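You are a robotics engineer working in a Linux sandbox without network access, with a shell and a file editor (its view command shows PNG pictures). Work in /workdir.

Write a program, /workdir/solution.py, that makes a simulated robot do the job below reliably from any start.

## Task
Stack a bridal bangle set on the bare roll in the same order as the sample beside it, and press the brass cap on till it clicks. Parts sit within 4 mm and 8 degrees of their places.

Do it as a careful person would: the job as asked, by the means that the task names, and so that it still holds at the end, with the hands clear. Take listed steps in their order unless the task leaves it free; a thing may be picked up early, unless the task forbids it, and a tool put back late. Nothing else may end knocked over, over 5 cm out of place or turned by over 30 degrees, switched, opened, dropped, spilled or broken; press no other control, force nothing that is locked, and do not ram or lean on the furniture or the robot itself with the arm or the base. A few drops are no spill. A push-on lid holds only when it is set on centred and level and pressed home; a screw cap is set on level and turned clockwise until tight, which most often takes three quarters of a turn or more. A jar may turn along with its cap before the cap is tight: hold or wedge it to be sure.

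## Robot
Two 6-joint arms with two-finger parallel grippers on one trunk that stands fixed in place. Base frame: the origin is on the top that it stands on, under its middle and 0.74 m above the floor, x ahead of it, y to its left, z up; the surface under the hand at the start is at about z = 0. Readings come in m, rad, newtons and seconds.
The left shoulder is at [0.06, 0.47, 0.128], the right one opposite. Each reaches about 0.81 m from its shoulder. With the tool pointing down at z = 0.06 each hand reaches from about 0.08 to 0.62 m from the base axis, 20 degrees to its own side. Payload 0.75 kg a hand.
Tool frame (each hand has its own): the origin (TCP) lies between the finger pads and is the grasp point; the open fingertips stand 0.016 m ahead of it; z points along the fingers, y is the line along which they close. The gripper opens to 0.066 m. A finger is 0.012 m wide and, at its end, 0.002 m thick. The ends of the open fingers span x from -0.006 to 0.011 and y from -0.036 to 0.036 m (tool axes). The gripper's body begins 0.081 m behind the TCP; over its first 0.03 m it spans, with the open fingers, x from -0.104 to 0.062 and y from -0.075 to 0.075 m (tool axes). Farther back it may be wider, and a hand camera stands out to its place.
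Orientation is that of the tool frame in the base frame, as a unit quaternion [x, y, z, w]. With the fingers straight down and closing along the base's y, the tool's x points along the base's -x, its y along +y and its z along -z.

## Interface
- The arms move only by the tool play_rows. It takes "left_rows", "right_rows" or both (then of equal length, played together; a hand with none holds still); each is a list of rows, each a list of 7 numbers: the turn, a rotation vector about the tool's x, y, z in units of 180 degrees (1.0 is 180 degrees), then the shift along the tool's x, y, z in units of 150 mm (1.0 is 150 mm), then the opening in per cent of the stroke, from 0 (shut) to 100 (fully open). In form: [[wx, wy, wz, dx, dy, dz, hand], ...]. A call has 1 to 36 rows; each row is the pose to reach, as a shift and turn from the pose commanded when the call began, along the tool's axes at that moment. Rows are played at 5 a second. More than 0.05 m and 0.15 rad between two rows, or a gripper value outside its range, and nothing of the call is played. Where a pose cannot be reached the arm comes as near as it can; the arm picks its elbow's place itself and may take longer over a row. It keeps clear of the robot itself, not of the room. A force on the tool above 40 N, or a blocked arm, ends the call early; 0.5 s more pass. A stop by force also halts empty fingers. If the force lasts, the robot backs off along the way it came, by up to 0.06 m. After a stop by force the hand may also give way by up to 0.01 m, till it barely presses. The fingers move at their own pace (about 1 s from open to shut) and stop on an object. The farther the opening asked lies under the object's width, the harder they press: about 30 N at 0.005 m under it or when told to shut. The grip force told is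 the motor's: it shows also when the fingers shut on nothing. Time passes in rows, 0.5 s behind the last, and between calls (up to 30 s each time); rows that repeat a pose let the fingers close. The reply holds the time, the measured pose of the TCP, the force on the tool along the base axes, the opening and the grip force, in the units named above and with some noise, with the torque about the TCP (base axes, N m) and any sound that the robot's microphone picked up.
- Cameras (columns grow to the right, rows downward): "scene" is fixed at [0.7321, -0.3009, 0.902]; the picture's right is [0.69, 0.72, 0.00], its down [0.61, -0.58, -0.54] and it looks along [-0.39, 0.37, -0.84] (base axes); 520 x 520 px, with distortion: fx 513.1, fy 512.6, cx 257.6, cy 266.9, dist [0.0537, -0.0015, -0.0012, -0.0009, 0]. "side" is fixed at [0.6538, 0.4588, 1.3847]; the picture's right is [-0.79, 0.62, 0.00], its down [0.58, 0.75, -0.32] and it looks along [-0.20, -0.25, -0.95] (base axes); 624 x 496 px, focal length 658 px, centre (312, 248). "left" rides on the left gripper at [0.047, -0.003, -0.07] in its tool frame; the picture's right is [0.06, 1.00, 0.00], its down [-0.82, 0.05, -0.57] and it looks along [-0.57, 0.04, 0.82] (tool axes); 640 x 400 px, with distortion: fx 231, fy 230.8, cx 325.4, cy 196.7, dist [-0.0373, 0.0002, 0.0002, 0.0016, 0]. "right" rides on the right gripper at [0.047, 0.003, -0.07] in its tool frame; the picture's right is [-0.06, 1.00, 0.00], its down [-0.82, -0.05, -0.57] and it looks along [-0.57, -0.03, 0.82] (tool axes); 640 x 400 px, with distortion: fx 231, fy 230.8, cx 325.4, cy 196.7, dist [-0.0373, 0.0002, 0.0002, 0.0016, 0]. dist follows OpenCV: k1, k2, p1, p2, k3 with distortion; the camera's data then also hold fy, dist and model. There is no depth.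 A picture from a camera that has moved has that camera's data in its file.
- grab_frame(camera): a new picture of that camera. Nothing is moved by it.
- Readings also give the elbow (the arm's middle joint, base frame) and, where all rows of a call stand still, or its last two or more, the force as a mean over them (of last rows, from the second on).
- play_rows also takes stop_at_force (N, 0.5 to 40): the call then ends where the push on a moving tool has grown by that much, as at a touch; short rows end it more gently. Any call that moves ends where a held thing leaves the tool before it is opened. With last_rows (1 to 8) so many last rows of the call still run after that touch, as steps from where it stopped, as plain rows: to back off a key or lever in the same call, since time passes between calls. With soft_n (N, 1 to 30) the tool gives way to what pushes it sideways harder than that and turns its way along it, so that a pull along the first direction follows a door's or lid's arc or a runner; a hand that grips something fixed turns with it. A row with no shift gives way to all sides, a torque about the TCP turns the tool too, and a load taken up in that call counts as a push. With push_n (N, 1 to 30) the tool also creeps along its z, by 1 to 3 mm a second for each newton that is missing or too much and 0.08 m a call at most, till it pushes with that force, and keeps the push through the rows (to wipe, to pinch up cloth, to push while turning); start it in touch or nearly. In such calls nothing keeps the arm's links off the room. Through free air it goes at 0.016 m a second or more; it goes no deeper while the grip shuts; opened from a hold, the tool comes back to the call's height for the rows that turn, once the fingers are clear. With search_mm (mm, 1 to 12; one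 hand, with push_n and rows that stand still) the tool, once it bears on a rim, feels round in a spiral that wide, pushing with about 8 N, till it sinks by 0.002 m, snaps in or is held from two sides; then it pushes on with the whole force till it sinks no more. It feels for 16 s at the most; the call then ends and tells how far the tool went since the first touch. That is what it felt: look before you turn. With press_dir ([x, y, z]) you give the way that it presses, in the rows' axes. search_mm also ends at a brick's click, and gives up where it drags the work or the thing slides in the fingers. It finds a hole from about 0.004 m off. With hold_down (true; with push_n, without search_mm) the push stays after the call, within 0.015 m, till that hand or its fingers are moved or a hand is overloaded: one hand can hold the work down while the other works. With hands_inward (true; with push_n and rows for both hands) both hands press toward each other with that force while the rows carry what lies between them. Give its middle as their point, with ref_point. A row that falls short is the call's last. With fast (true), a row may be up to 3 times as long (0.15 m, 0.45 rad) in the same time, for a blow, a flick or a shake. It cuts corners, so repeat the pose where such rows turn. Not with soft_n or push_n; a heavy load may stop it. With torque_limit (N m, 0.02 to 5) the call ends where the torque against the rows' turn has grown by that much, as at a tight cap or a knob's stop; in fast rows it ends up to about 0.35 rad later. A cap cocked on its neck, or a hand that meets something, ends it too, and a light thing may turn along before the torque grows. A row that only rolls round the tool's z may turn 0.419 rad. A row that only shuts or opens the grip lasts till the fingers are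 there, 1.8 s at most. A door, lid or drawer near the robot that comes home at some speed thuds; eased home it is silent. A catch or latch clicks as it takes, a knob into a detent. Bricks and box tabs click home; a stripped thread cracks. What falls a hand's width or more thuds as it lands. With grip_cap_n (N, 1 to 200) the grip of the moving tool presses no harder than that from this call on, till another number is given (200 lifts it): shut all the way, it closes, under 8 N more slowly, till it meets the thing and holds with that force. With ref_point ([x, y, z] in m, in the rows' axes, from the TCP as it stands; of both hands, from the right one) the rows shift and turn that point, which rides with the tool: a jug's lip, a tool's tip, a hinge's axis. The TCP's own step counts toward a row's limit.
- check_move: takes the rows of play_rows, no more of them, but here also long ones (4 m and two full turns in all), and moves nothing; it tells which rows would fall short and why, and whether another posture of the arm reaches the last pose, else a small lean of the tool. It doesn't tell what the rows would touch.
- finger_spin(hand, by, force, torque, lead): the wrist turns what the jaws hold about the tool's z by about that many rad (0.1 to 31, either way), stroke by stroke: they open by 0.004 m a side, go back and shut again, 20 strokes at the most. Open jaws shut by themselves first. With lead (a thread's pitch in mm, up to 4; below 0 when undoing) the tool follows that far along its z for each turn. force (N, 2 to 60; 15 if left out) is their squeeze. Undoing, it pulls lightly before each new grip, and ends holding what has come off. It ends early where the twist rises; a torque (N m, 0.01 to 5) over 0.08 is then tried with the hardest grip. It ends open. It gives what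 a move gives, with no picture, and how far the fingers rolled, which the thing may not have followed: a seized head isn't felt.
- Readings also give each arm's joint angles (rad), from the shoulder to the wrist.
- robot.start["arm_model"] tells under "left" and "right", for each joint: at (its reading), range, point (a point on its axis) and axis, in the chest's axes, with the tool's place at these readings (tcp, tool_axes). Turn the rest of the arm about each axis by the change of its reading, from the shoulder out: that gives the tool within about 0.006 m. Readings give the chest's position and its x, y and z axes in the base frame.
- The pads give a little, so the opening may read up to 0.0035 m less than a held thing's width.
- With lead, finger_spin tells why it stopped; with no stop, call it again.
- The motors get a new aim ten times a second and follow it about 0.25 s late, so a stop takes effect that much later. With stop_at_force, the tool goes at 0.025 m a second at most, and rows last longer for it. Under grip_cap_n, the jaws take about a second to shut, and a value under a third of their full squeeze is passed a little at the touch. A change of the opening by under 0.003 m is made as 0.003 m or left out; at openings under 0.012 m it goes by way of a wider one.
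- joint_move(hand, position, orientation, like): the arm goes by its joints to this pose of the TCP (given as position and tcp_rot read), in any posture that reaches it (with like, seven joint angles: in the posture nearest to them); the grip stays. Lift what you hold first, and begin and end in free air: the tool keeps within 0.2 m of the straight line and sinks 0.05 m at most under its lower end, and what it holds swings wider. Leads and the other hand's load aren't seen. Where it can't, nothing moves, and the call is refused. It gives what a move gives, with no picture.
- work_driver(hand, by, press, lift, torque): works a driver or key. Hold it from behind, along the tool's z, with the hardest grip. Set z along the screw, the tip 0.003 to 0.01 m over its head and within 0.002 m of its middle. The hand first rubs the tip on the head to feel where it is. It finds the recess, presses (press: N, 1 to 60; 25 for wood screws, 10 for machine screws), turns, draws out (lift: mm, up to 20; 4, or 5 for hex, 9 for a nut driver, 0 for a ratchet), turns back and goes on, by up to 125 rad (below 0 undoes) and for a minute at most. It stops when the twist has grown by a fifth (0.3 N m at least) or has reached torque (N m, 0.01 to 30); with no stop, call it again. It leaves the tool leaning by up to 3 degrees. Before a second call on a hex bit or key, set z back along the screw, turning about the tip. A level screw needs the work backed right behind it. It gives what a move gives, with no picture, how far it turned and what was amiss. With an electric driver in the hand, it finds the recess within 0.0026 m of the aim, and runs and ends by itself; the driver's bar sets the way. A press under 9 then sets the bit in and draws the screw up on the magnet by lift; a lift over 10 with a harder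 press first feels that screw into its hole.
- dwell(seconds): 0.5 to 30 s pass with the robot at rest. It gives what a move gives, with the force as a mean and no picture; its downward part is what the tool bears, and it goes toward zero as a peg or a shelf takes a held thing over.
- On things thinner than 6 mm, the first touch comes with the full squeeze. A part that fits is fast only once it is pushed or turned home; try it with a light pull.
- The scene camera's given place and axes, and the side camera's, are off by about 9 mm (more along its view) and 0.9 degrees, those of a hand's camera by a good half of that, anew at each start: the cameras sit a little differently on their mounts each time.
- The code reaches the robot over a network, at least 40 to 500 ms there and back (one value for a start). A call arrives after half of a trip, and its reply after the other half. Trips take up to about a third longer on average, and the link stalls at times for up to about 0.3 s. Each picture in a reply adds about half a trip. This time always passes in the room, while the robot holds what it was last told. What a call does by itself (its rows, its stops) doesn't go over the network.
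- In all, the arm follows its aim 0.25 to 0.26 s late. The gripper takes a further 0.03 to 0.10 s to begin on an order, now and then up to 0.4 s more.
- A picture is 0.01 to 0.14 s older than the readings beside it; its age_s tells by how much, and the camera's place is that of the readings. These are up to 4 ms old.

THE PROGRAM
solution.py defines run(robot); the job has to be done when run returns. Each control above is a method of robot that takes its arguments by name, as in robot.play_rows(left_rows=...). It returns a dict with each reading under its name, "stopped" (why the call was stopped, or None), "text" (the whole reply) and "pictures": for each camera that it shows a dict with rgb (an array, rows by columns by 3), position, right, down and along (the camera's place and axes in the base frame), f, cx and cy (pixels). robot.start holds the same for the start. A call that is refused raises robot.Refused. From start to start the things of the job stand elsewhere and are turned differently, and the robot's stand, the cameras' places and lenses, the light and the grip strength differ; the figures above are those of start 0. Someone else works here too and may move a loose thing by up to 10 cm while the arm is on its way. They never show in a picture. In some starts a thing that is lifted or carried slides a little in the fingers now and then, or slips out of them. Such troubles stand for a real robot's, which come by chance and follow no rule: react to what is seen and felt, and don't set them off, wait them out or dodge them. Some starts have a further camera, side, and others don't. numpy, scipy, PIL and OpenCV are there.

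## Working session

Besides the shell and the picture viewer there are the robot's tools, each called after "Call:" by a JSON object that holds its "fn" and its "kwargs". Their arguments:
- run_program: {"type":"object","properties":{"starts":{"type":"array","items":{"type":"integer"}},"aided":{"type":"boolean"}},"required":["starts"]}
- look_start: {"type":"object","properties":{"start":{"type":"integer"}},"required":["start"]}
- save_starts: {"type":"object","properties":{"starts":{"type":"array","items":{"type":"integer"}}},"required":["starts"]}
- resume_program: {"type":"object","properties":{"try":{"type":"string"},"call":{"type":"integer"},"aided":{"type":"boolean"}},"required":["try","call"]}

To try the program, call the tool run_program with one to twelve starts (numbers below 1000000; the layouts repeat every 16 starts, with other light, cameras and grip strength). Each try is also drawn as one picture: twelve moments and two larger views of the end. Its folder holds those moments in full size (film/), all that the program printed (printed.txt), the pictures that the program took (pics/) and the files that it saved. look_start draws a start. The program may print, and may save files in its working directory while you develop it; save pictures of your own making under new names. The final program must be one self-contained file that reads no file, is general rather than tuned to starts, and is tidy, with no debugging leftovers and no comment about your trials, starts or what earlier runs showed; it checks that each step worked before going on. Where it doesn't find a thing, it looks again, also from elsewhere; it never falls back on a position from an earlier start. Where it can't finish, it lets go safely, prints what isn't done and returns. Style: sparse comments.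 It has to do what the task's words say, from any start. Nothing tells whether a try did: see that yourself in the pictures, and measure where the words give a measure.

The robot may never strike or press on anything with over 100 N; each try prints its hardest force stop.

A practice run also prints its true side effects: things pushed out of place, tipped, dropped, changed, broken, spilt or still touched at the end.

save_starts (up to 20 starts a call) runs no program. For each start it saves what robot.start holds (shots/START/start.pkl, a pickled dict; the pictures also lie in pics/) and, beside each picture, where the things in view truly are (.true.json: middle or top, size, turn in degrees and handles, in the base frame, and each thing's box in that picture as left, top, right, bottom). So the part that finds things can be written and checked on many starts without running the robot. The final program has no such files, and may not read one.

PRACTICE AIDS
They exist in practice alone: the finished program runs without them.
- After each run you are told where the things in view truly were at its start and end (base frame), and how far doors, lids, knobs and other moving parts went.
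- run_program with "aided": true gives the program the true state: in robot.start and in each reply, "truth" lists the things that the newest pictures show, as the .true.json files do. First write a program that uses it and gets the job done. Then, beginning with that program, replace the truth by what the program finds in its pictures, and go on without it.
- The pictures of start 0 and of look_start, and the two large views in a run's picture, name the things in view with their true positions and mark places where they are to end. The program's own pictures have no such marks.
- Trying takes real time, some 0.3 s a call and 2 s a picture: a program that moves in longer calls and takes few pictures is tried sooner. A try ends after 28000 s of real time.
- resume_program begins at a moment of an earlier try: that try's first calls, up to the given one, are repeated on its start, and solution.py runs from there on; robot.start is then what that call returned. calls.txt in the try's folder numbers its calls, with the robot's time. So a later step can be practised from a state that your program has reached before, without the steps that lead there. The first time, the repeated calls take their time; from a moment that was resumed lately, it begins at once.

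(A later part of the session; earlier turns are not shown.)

View /workdir/v/o.png

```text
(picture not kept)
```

```bash
cd /workdir && cat mk.sh && wc -l src/*.py && cat src/a_geom.py src/b_vision.py
```

```text
#!/bin/bash
cd /workdir
case $1 in
 exp) cat src/[a-e]_*.py src/x_exp.py src/z_dev.py > solution.py;;
 dev) cat src/[a-f]_*.py src/z_dev.py > solution.py;;
 chaos) cat src/[a-f]_*.py src/z_dev.py | sed "s/^_CHAOS = 0/_CHAOS = $2/" > solution.py;;
 near) cat src/[a-f]_*.py src/z_dev.py | sed "s/^_NEAR = 0/_NEAR = $2/" > solution.py;;
 final) cat src/[a-f]_*.py | grep -v '# DEV$' > solution.py;;
esac
cat src/[a-f]_*.py > sol.py; python3 -c "import solution"
  105 src/a_geom.py
  453 src/b_vision.py
  273 src/c_arm.py
  277 src/d_job.py
  334 src/e_work.py
   16 src/f_run.py
   20 src/x_exp.py
   93 src/z_dev.py
 1571 total
"""Stack bangles on the bare roll in the sample's order and press the brass cap on.

Everything is found with the hand cameras. Each camera is located against its own
fingers, and the arms' errors are solved from repeated sightings of the loose parts.
"""
from collections import Counter, namedtuple
from contextlib import suppress
from functools import partial
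from itertools import product

import cv2
import numpy as np
from numpy.linalg import inv, norm
from scipy import ndimage
from scipy.optimize import least_squares
from scipy.spatial.transform import Rotation as Rot

UP = np.array([0.0, 0.0, 1.0])

# Sizes of the parts, in metres.
BOARD_TOP = 0.009
FOOT_TOP, FOOT_RADIUS = 0.023, 0.048
ROLL_TOP, ROLL_RADIUS = 0.1375, 0.026
PEG = 0.0085
BORE, RIM, BEVEL = 0.02695, 0.02975, 0.00055
CAP_RADIUS, KNOB_RADIUS, KNOB = 0.0284, 0.0085, 0.011
HEIGHT = {"gold": 0.012, "white": 0.010, "black": 0.010, "red": 0.008, "green": 0.008,
          "pink": 0.008, "blue": 0.008, "cap": 0.009, "upturned": 0.009}
CAPS = {"cap": "brass cap", "upturned": "upturned cap"}
NAMES = {kind: CAPS.get(kind, kind + " bangle") for kind in HEIGHT}

# (radius, height) profiles: foot, column and peg from the roll's top; the cap from its disc's middle.
FOOT = [(FOOT_RADIUS, BOARD_TOP - ROLL_TOP), (FOOT_RADIUS, FOOT_TOP - ROLL_TOP - 0.0015),
        (FOOT_RADIUS - 0.0015, FOOT_TOP - ROLL_TOP)]
ROLL_HEAD = [(ROLL_RADIUS, -0.006), (0.0217, 0.0)]
ROLL_PEG = [(0.0048, 0.0), (0.0048, PEG - 0.0018), (0.0033, PEG - 0.0003)]
CAP_DISC = [(CAP_RADIUS, -0.0045), (CAP_RADIUS, 0.0045)]
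CAP_KNOB = [(KNOB_RADIUS, 0.0045), (KNOB_RADIUS, 0.0045 + KNOB), (0.005, 0.0185)]


class Trouble(Exception):
    """A step did not work out."""


def unit(v):
    return v / norm(v, axis=-1, keepdims=True)


def frame(rotation, position):
    rotation = np.asarray(rotation)
    pose = np.zeros(rotation.shape[:-2] + (4, 4))
    pose[..., :3, :3], pose[..., :3, 3], pose[..., 3, 3] = rotation, position, 1
    return pose


def twist(shift_and_turn):
    return frame(Rot.from_rotvec(shift_and_turn[3:]).as_matrix(), shift_and_turn[:3])


def shifted(pose, shift):
    return frame(pose[:3, :3], pose[:3, 3] + shift)


def apply(pose, points):
    return points @ pose[:3, :3].T + pose[:3, 3]


def turn_between(a, b):
    return Rot.from_matrix(a[:3, :3].T @ b[:3, :3]).as_rotvec()


def swing(a, b):
    """The shortest rotation that takes unit vector a to unit vector b."""
    axis = np.cross(a, b)
    return Rot.from_rotvec(axis * np.arctan2(norm(axis), a @ b) / max(norm(axis), 1e-12)).as_matrix()


def heading(angle):
    return np.stack([np.cos(angle), np.sin(angle), np.zeros_like(angle)], -1)


def bearing(v):
    return np.arctan2(v[..., 1], v[..., 0])


def apart(a, b):
    return norm((a - b)[..., :2], axis=-1)


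def across(axis):
    a = unit(np.cross([0.0, 1.0, 0.0] if abs(axis[1]) < 0.9 else UP, axis))
    return a, np.cross(axis, a)


def circle(centre, axis, radius, height=0.0, n=72):
    a, b = across(axis)
    angle = np.arange(n) * 2 * np.pi / n
    return centre + axis * height + radius * (np.outer(np.cos(angle), a) + np.outer(np.sin(angle), b))


def pointing(yaw, lean):
    """Tool axes with the fingers down, their tips leaning by `lean` toward `yaw`."""
    return Rot.from_euler("ZY", [yaw, np.pi - lean]).as_matrix()


# ---------------------------------------------------------------- vision

# Brightness, red-green and yellow-blue.
OPPONENT = np.array([[1 / 3, 1 / 3, 1 / 3], [1.6, -1.6, 0], [0.8, 0.8, -1.6]], np.float32).T

# Log colours relative to the board's cloth, as mean and spread: from above, and from the side.
COLOURS = {
    "red": ((-0.25, 0.92, 0.60), (0.25, 0.28, 0.17)),
    "green": ((-0.29, -0.80, 0.27), (0.22, 0.22, 0.12)),
    "gold": ((-0.05, 0.06, 1.05), (0.28, 0.14, 0.28)),
    "white": ((0.20, -0.16, 0.22), (0.22, 0.09, 0.11)),
    "black": ((-0.60, -0.08, 0.17), (0.16, 0.09, 0.14)),
    "pink": ((0.00, 0.44, 0.12), (0.20, 0.14, 0.08)),
    "blue": ((-0.25, -0.25, -0.70), (0.28, 0.12, 0.22)),
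}
WALLS = {
    "red": ((-0.80, 1.42, 1.00), (0.28, 0.36, 0.22)),
    "green": ((-0.77, -1.00, 0.48), (0.25, 0.30, 0.16)),
    "gold": ((-0.70, 0.13, 1.42), (0.42, 0.13, 0.28)),
    "white": ((0.00, -0.13, 0.30), (0.24, 0.08, 0.12)),
    "black": ((-0.76, -0.18, 0.13), (0.27, 0.09, 0.14)),
    "pink": ((-0.35, 0.75, 0.25), (0.25, 0.20, 0.13)),
    "blue": ((-0.70, -0.30, -0.90), (0.28, 0.16, 0.28)),
}
BEIGE = ((-0.25, 0.01, 0.71), (0.35, 0.10, 0.13))

# The three edges that outline a fingertip, in tool axes, y counted from the pad.
FINGER_EDGES = np.array([[(0.0152, 0.01295, -0.0100), (0.0098, 0.00227, 0.0157)],
                         [(0.0098, 0.0, 0.0157), (0.0001, 0.0, 0.0157)],
                         [(0.0001, 0.0, 0.0157), (-0.0127, 0.00356, -0.0200)]])

Fit = namedtuple("Fit", "centre axis quality seen")


def colour_cost(colour, model):
    mean, spread = model
    return (((colour - np.array(mean)) / spread) ** 2).sum(-1)


def camera_pose(picture):
    axes = np.array([picture["right"], picture["down"], picture["along"]], float).T
    return frame(Rot.from_matrix(axes).as_matrix(), picture["position"])


def finger_edges(opening, sign):
    return (FINGER_EDGES + [0, opening / 2, 0]) * [1, sign, 1]


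class View:
    """A picture with its camera's pose and a mask of what is hidden in it."""

    def __init__(self, picture, pose):
        rgb = np.asarray(picture["rgb"], np.float32)
        self.pose = pose
        self.focal = np.array([picture["f"], picture.get("fy", picture["f"])])
        self.middle = np.array([picture["cx"], picture["cy"]]) - 0.5
        self.distortion = np.array(picture.get("dist", np.zeros(5)), float)
        self.linear = cv2.GaussianBlur(rgb @ OPPONENT / 130, (0, 0), 0.6)
        self.colour = cv2.GaussianBlur(np.log(rgb + 20) @ OPPONENT, (0, 0), 0.6)
        self.hidden = np.zeros(rgb.shape[:2], np.uint8)

    @property
    def eye(self):
        return self.pose[:3, 3]

    def project(self, points):
        local = (points - self.eye) @ self.pose[:3, :3]
        flat = local[..., :2] / np.maximum(local[..., 2:], 1e-3)
        flat /= np.maximum(norm(flat, axis=-1, keepdims=True) / 2.6, 1)
        x, y = flat[..., 0], flat[..., 1]
        k1, k2, p1, p2, k3 = self.distortion
        r2 = x * x + y * y
        gain = 1 + r2 * (k1 + r2 * (k2 + r2 * k3))
        return np.stack([x * gain + 2 * p1 * x * y + p2 * (r2 + 2 * x * x),
                         y * gain + p1 * (r2 + 2 * y * y) + 2 * p2 * x * y], -1) * self.focal + self.middle

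    @staticmethod
    def sample(image, pixels, outside=0):
        grid = np.asarray(pixels, np.float32)
        values = cv2.remap(image, grid.reshape(-1, grid.shape[-2], 2), None, cv2.INTER_LINEAR,
                           borderMode=cv2.BORDER_CONSTANT, borderValue=outside)
        return values.reshape(grid.shape[:-1] + image.shape[2:])

    def sees(self, pixels):
        return self.sample(self.hidden, pixels, 255) == 0

    def colours_at(self, points):
        pixels = self.project(points)
        return np.where(self.sees(pixels)[..., None], self.sample(self.colour, pixels), np.nan)

    def hide(self, points):
        cv2.fillConvexPoly(self.hidden, cv2.convexHull(np.round(self.project(points)).astype(np.int32)), 255)

    def hide_part(self, kind, centre, axis):
        half = HEIGHT[kind] / 2 + 0.001
        rims = np.stack([circle(centre, axis, r, z, 36) for r in (0 if kind in CAPS else BORE - 0.001, RIM + 0.001)
                         for z in (-half, half)], 1)
        for sector in np.concatenate([rims, np.roll(rims, 1, 0)], 1):
            self.hide(sector)

    def hide_fingers(self, tool, opening):
        rows, columns = self.hidden.shape
        for sign, border in ((-1, -200), (1, columns + 200)):
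            edge = self.project(apply(tool, finger_edges(opening, sign).reshape(-1, 3)))
            root = edge[-1] + (edge[-1] - edge[-2]) * 4
            shape = np.round([(border, edge[0, 1] - 15), *edge, root, (border, rows)]).astype(np.int32)
            cv2.fillPoly(self.hidden, [shape], 255)
            cv2.polylines(self.hidden, [shape], True, 255, 5)

    def balance(self, cloth=None):
        """Make the colours relative to the board's cloth, and return the cloth's own."""
        pixels = self.colour[::3, ::3][self.hidden[::3, ::3] == 0]
        pixels = pixels[pixels[:, 0] > np.median(pixels[:, 0]) - 0.5]
        if cloth is None:
            purple = pixels[np.argsort(pixels[:, 1] - pixels[:, 2])]
            cloth = np.median(purple[int(0.8 * len(purple)):int(0.9 * len(purple))], 0)
        for _ in range(3):
            near = norm(pixels[:, 1:] - cloth[1:], axis=1) < 0.1
            if near.mean() > 0.05:
                cloth = np.median(pixels[near], 0)
        self.colour -= cloth
        return cloth


def outward(pixels):
    along = np.roll(pixels, -1, 0) - np.roll(pixels, 1, 0) + 1e-9
    normals = unit(np.stack([along[:, 1], -along[:, 0]], 1))
    return normals * np.sign(((pixels - pixels.mean(0)) * normals).sum())


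def silhouette(view, centre, axis, profile):
    """Points along the outline of a convex turned body, and their normals in the picture."""
    points = np.vstack([circle(centre, axis, r, z) for r, z in profile])
    pixels = view.project(points)
    loop = cv2.convexHull(pixels.astype(np.float32), returnPoints=False).ravel()
    loop = np.r_[loop, loop[0]]
    run = np.r_[0, np.cumsum(norm(np.diff(pixels[loop], axis=0), axis=1))]
    even = np.linspace(0, run[-1], int(np.clip(run[-1] / 2, 12, 120)), endpoint=False)
    points = np.stack([np.interp(even, run, points[loop, k]) for k in range(3)], 1)
    return points, outward(view.project(points))


def turned_outline(profiles, view, centre, axis):
    """The visible outlines of bodies that stand on one another."""
    curves, covered = [], np.zeros_like(view.hidden)
    for profile in profiles[::-1]:
        points, normals = silhouette(view, centre, axis, profile)
        pixels = view.project(points)
        free = view.sample(covered, pixels) == 0
        curves.append((points[free], normals[free]))
        shape = [np.round(pixels).astype(np.int32)]
        cv2.fillPoly(covered, shape, 255)
        cv2.polylines(covered, shape, True, 255, 3)
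    return curves


def part_outline(kind, view, centre, axis):
    if kind in CAPS:
        return turned_outline([CAP_DISC, CAP_DISC[1:], CAP_KNOB], view, centre, axis)[1:]
    half = HEIGHT[kind] / 2
    pieces = [silhouette(view, centre, axis, [(RIM - BEVEL, -half), (RIM, -half / 2),
                                              (RIM, half / 2), (RIM - BEVEL, half)])]
    for z in (half, -half):
        points = circle(centre, axis, BORE, z)
        rays = points - view.eye
        through = points - rays * (2 * z / (rays @ axis))[:, None]
        free = norm(through - centre + axis * z, axis=1) < BORE
        pieces.append((points[free], -outward(view.project(points))[free]))
    return [tuple(map(np.vstack, zip(*pieces)))]


def stand_outline(stack_top, capped=False):
    floor, top = FOOT_TOP - ROLL_TOP, stack_top - ROLL_TOP
    profiles = [FOOT]
    if capped:
        return partial(turned_outline, [FOOT, [(RIM, floor), (RIM, 0), (CAP_RADIUS, HEIGHT["cap"])]])
    if top > floor + 0.001:
        profiles.append([(RIM, floor), (RIM, top - 0.003), (RIM - BEVEL, top)])
    head = [(ROLL_RADIUS, top)] + ROLL_HEAD if top < ROLL_HEAD[0][1] else ROLL_HEAD[1:]
    return partial(turned_outline, profiles + [head, ROLL_PEG])


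def find_edges(view, points, normals, reach):
    """For each visible outline point, the offset to the likeliest edge, and a weight."""
    pixels = view.project(points)
    inner = pixels - normals * (0.0016 * view.focal[0] / norm(points - view.eye, axis=1))[:, None]
    seen = view.sees(pixels + 3 * normals) & view.sees(inner) if len(points) else np.zeros(0, bool)
    if seen.sum() < 5:
        return points[:0], normals[:0], np.zeros(0), np.zeros(0)
    points, pixels, normals, inner = points[seen], pixels[seen], normals[seen], inner[seen]
    steps = np.arange(-np.ceil(reach) - 2, np.ceil(reach) + 2.1, 0.5)
    lines = pixels[:, None] + normals[:, None] * steps[:, None]
    colours = view.sample(view.colour, lines).reshape(-1, 3)

    def likeness(where):
        known = view.sample(view.colour, where)
        distance = (colours ** 2).sum(1)[:, None] + (known ** 2).sum(1) - 2 * colours @ known.T
        return (1 / (1 + distance / 0.01) ** 2).mean(1).reshape(lines.shape[:2])

    inside = likeness(inner)
    inside /= inside + likeness(np.vstack([pixels + normals * (reach / 2 + 1), pixels + normals * (reach + 2)]))
    linear = view.sample(view.linear, lines)
    slope, score = np.zeros((2, *inside.shape))
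    slope[:, 1:-1] = norm(linear[:, 2:] - linear[:, :-2], axis=-1)
    score[:, 3:-3] = np.sqrt(slope[:, 3:-3]) * np.maximum(inside[:, :-6] - inside[:, 6:] + 0.1, 0)
    score[:, 1:-1] *= (slope[:, 1:-1] >= slope[:, 2:]) & (slope[:, 1:-1] >= slope[:, :-2])
    score *= np.exp(-0.5 * (steps / reach) ** 2) * (slope > 0.02) * view.sees(lines)
    i, k = np.arange(len(points)), np.clip(score.argmax(1), 1, len(steps) - 2)
    found = score[i, k] > 0.02
    curvature = np.minimum(slope[i, k - 1] - 2 * slope[i, k] + slope[i, k + 1], -1e-6)
    offsets = steps[k] + found * 0.25 * (slope[i, k - 1] - slope[i, k + 1]) / curvature
    return points, normals, offsets, found * np.minimum(score[i, k] / 0.15, 1)


def edge_step(view, curves, pivot, turns, spread, prior, reach):
    """The shift and turn that lay the curves on the picture's edges, and which points agree."""
    points, normals, offsets, weights = map(np.concatenate, zip(*[find_edges(view, *c, reach) for c in curves]))
    if len(points) < 20:
        return np.zeros(len(prior)), np.zeros(1, bool)
    pixels = view.project(points)
    moves = [*np.eye(3), *[np.cross(axis, points - pivot) for axis in turns]]
    slopes = np.stack([((view.project(points + m * 1e-5) - pixels) * normals).sum(1) / 1e-5 for m in moves], 1)
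    step, firmness = np.zeros(len(prior)), 1 / np.square(spread)
    for tolerance in (2 * reach, reach, max(reach / 2, 1.2), max(reach / 4, 1.2), max(reach / 4, 1.2)):
        w = weights / (1 + ((offsets - slopes @ step) / tolerance) ** 2) ** 2
        step = np.linalg.solve(slopes.T @ (slopes * w[:, None]) + np.diag(firmness),
                               slopes.T @ (w * offsets) + firmness * prior)
    return step, (weights > 0) & (abs(offsets - slopes @ step) < 1.1)


def fit(view, outline, centre, axis=UP, reach=5.0, tilt=0.1, rise=0.02):
    """Fit a turned body's outline; `tilt` and `rise` say how freely it may tip and change height."""
    centre0, axis0 = centre, axis
    for span in (reach, reach * 0.7, max(reach * 0.4, 2.5), 2.0):
        a, b = across(axis)
        back = np.cross(axis, axis0)
        curves = outline(view, centre, axis)
        step, agree = edge_step(view, curves, centre, (a, b), (0.02, 0.02, rise, tilt, tilt),
                                np.r_[centre0 - centre, back @ a, back @ b], span)
        centre, axis = centre + step[:3], Rot.from_rotvec(a * step[3] + b * step[4]).apply(axis)
    return Fit(centre, axis, agree.mean(), len(agree) / max(sum(len(c[0]) for c in curves), 1))


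def best_fit(view, outline, guesses, **freedom):
    """Fit from one guess (centre, axis) after another, until one agrees well."""
    results = []
    for centre, axis in guesses:
        results.append(fit(view, outline, centre, axis, reach=8.0, **freedom))
        if results[-1].quality > 0.9:
            break
    return max(results, key=lambda result: result.quality)


def fit_part(view, kind, centre, axis):
    ways = circle(0, axis, 1, n=4)
    guesses = [(centre, axis)] + [(centre + 0.004 * way, axis) for way in ways]
    guesses += [(centre, unit(axis + tilt * way)) for tilt in (0.15, 0.32, 0.6) for way in ways]
    return best_fit(view, partial(part_outline, kind), guesses)


def behind_column(view, points, top):
    sight = np.linspace(points, view.eye, 50)
    return ((apart(sight, top) < ROLL_RADIUS - 0.001) & (sight[..., 2] < top[2] - 0.002)).any(0)


def fit_perched(view, kind, top):
    """Fit a cap that sits on the roll's peg, or a bangle that hangs on its head; the quality is 0 if none does."""
    if kind == "cap":
        guesses = [(top + z * UP, UP) for z in (0.006, 0.013)]
        guesses += [(top + 0.01 * (way + UP), unit(UP + 0.4 * way)) for way in circle(0, UP, 1, n=8)]
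        results = [fit(view, partial(part_outline, kind), *guess, reach=8.0) for guess in guesses]
        results = [r._replace(quality=r.quality * (r.centre[2] > top[2] + 0.003)) for r in results]
        return max(results, key=lambda result: result.quality)
    models = [COLOURS[kind], WALLS[kind]] + [COLOURS["white"]] * (kind == "gold")

    def coloured(centre, axis):
        points = np.vstack([circle(centre, axis, (BORE + RIM) / 2, z, 36) for z in (-0.003, 0.003)])
        colours = view.colours_at(points[~behind_column(view, points, top)])
        cost = np.min([colour_cost(colours, model) for model in models], 0)
        return np.mean((cost < np.minimum(colour_cost(colours, BEIGE), 12)) & (norm(colours[:, 1:], axis=1) > 0.1))

    def outline(view, centre, axis):
        (points, normals), = part_outline(kind, view, centre, axis)
        free = ~behind_column(view, points, top)
        return [(points[free], normals[free])]

    guesses = [(top + 0.018 * tilt ** 2 * way - 0.009 * UP, UP * np.cos(tilt) + way * np.sin(tilt))
               for tilt, way in product(np.arange(0.25, 1.1, 0.1), circle(0, UP, 1, n=36))]
    result = fit(view, outline, *max(guesses, key=lambda guess: coloured(*guess)))
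    return result if result.axis[2] < np.cos(0.12) and coloured(*result[:2]) > 0.6 else result._replace(quality=0)


def fit_stand(view, outline, top):
    guesses = [(top, UP)] + [(place, UP) for place in circle(top, UP, 0.005, n=4)]
    return best_fit(view, outline, guesses, tilt=0.0005, rise=0.0005)


def locate_camera(shots, mount):
    """The camera's true pose on the tool, from pictures of the fingers at known openings."""
    along = np.linspace(0.15, 0.85, 12)[:, None]
    found = []
    for picture, opening in shots:
        view = View(picture, mount)
        edges = np.array([[a + (b - a) * along for a, b in finger_edges(opening, s)] for s in (-1, 1)])

        def normals():
            d = unit(np.gradient(view.project(edges), axis=2))
            return (np.stack([d[..., 1], -d[..., 0]], -1) * np.array([1, -1])[:, None, None, None]).reshape(-1, 2)

        points = edges.reshape(-1, 3)
        sideways, deep = np.arange(-0.012, 0.0121, 0.001), np.arange(-0.024, 0.0241, 0.002)
        shifts = np.array(list(product(sideways, sideways, deep))) @ mount[:3, :3].T
        pixels = view.project(points - shifts[:, None])
        light, dark = (view.sample(view.colour[..., 0].copy(), pixels + s * normals()) for s in (3, -3))
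        view.pose = shifted(mount, shifts[np.clip(light - dark, -0.2, 0.6).mean(1).argmax()])
        for reach in (5, 3, 2, 2):
            step, agree = edge_step(view, [(points, normals())], np.zeros(3), np.eye(3),
                                    [0.01] * 3 + [0.004] * 3, np.zeros(6), reach)
            view.pose = inv(twist(step)) @ view.pose
        if agree.mean() > 0.8:
            found.append(view.pose)
    if not found:
        return None
    mean = np.mean(found, 0)
    return frame(Rot.from_matrix(mean[:3, :3]).as_matrix(), mean[:3, 3])


class TopView:
    """A view laid flat on a level plane."""

    def __init__(self, view, middle, half, height, step):
        ticks = np.arange(-half, half, step)
        self.grid = np.stack([*np.meshgrid(middle[0] + ticks, middle[1] + ticks, indexing="ij"),
                              np.full((len(ticks),) * 2, height)], -1)
        self.step, self.pad = step, int(0.07 / step)
        colours = view.colours_at(self.grid).transpose(2, 0, 1)
        self.colours = np.pad(colours, ((0, 0), (self.pad,) * 2, (self.pad,) * 2), constant_values=np.nan)

    def around(self, radius, angle):
        i, j = self.pad + np.round(radius * heading(angle)[:2] / self.step).astype(int)
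        return self.colours[:, i:i + len(self.grid), j:j + len(self.grid)]

    def peaks(self, score, least):
        score = ndimage.gaussian_filter(score, 0.7)
        tops = (score == ndimage.maximum_filter(score, int(0.016 / self.step))) & (score > least)
        return self.grid[tops][np.argsort(-score[tops])]


def bangle_kind(view, centre, axis):
    colours = view.colours_at(np.vstack([circle(centre, axis, (BORE + RIM) / 2, z) for z in (-0.001, 0.002)]))
    colours = colours[~np.isnan(colours[:, 0])]
    if len(colours) < 30:
        return None
    colour = np.r_[np.percentile(colours[:, 0], 75), np.median(colours[:, 1:], 0)]
    # Polished gold may glare white on most of its top.
    if colour[0] > -0.25 and abs(colour[1] + 0.05) < 0.25 and np.mean(colours[:, 2] > 0.72) > 0.15:
        return "gold"
    kind = min(COLOURS, key=lambda k: colour_cost(colour, COLOURS[k]))
    return kind if colour_cost(colour, COLOURS[kind]) < 16 else None


def brassy(colour):
    bright, red, yellow = colour
    return (abs(red + 0.05) < 0.4) & ((yellow > 0.85) | ((bright > 0.25) & (yellow > 0.05)))


def find_parts(view, scales=(1.0,)):
    """The loose bangles and the cap in a view, as (kind, fit)."""
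    height = view.eye[2] - BOARD_TOP
    top = TopView(view, view.eye, min(0.1 + 1.1 * height, 0.3), BOARD_TOP + 0.005, 0.0015)
    angles = np.arange(24) * np.pi / 12
    guesses = []
    for scale in scales:
        ridge = disc = 0
        for angle in angles:
            inner, wall, outer = (top.around(r * scale, angle) for r in (0.018, 0.028, 0.038))
            contrast = ((wall - inner) * (wall - outer)).sum(0)
            ridge += np.nan_to_num(np.sqrt(np.clip(contrast / 0.04, 0, 1)), nan=0.35) / len(angles)
            disc += np.nan_to_num(brassy(inner) * np.minimum(norm(inner - outer, axis=0) / 0.35, 1), nan=0.35) / len(angles)
        for is_cap, score in ((False, ridge), (True, disc)):
            guesses += [(is_cap, view.eye + (p - view.eye) / scale) for p in top.peaks(score, 0.62)[:16]]
    found = []

    def known(place, is_cap):
        return any(norm(np.cross(place - view.eye, unit(other.centre - view.eye))) < (0.02 if is_cap else 0.008)
                   for _, other in found)

    for is_cap, guess in guesses:
        if known(guess, is_cap):
            continue
        kind = "cap" if is_cap else bangle_kind(view, guess, UP) or "white"
        reach = max(4.0, 0.005 * view.focal[0] / norm(guess - view.eye))
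        result = fit(view, partial(part_outline, kind), guess, reach=reach)
        face, ground = (view.colours_at(circle(result.centre, result.axis, r, 0.004)) for r in (0.018, 0.045))
        on_cloth = np.mean(norm(ground[:, 1:], axis=1) < 0.15) > 0.15
        solid = on_cloth and np.mean(brassy(face.T) & ~(norm(face - ground, axis=1) < 0.2)) > 0.55
        kind = "cap" if solid else None if is_cap else bangle_kind(view, result.centre, result.axis)
        if kind and result.quality > 0.4 and not known(result.centre, solid):
            if solid:
                result = fit_part(view, kind, result.centre, UP)
            result = fit(view, partial(part_outline, kind), result.centre, result.axis, reach=3.0)
            if result.quality > 0.7 and result.seen > 0.7 and abs(result.centre[2] - guess[2]) < 0.008 + 0.08 * height:
                found.append((kind, result))
    return found


def find_stands(views, middle, half):
    """Places of the dark round feet that carry a column, the clearest first."""
    votes = count = 0
    for view in views:
        top = TopView(view, middle, half, (BOARD_TOP + FOOT_TOP) / 2, 0.003)
        toward = view.eye - top.grid
        near = apart(view.eye, top.grid) < 1.2 * view.eye[2]
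        for angle in np.arange(24) * np.pi / 12:
            foot, around = top.around(0.040, angle), top.around(0.060, angle)
            usable = near & (np.cos(bearing(toward) - angle) > -0.2) & ~np.isnan(foot[0] + around[0])
            grey = (foot[0] < -0.1) & (np.hypot(foot[1] + 0.19, foot[2] - 0.2) < 0.2)
            votes += usable & grey & (norm(around - foot, axis=0) > 0.25) & (np.hypot(around[1], around[2]) < 0.14)
            count += usable
    places = top.peaks(votes / (count + 4.0), 0.4)
    return [np.r_[p[:2], ROLL_TOP] for i, p in enumerate(places) if all(apart(p, q) > 0.08 for q in places[:i])]


def wall_colours(view, top, axis):
    """The colours up a stand's near side, one for each millimetre above its foot."""
    heights = np.arange(FOOT_TOP, ROLL_TOP, 0.001) + 0.0005 - ROLL_TOP
    fan = RIM * heading(bearing(view.eye - top) + np.linspace(-0.5, 0.5, 25))
    colours = view.colours_at(top + heights[:, None, None] * axis + fan)
    return np.ma.median(np.ma.masked_invalid(colours), axis=1).filled(np.nan)


def read_stack(colours, capped):
    """The likeliest run of bangles for a wall's colours, from the foot up, and its misfit."""
    size = len(colours)

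    def running(model):
        return np.r_[0, np.cumsum(np.nan_to_num(np.minimum(colour_cost(colours, model), 14), nan=7))]

    costs = {kind: running(model) for kind, model in WALLS.items()}
    bare = np.arange(size + 1) * 6.0 if capped else running(BEIGE)
    best = {z: (6.0 * abs(z), []) for z in range(-3, 4)}
    for z in range(-3, size):
        if z not in best:
            continue
        for kind, slack in product(WALLS, (-1, 0, 1)):
            end = z + round(HEIGHT[kind] * 1000) + slack
            cost = best[z][0] + costs[kind][min(end, size)] - costs[kind][max(z, 0)] + 10 * abs(slack) + 4
            if end <= size + 2 and cost < best.get(end, (np.inf,))[0]:
                best[end] = cost, best[z][1] + [kind]
    cost, order = min((cost + bare[-1] - bare[np.clip(z, 0, size)], order) for z, (cost, order) in best.items())
    return order, cost / size
```

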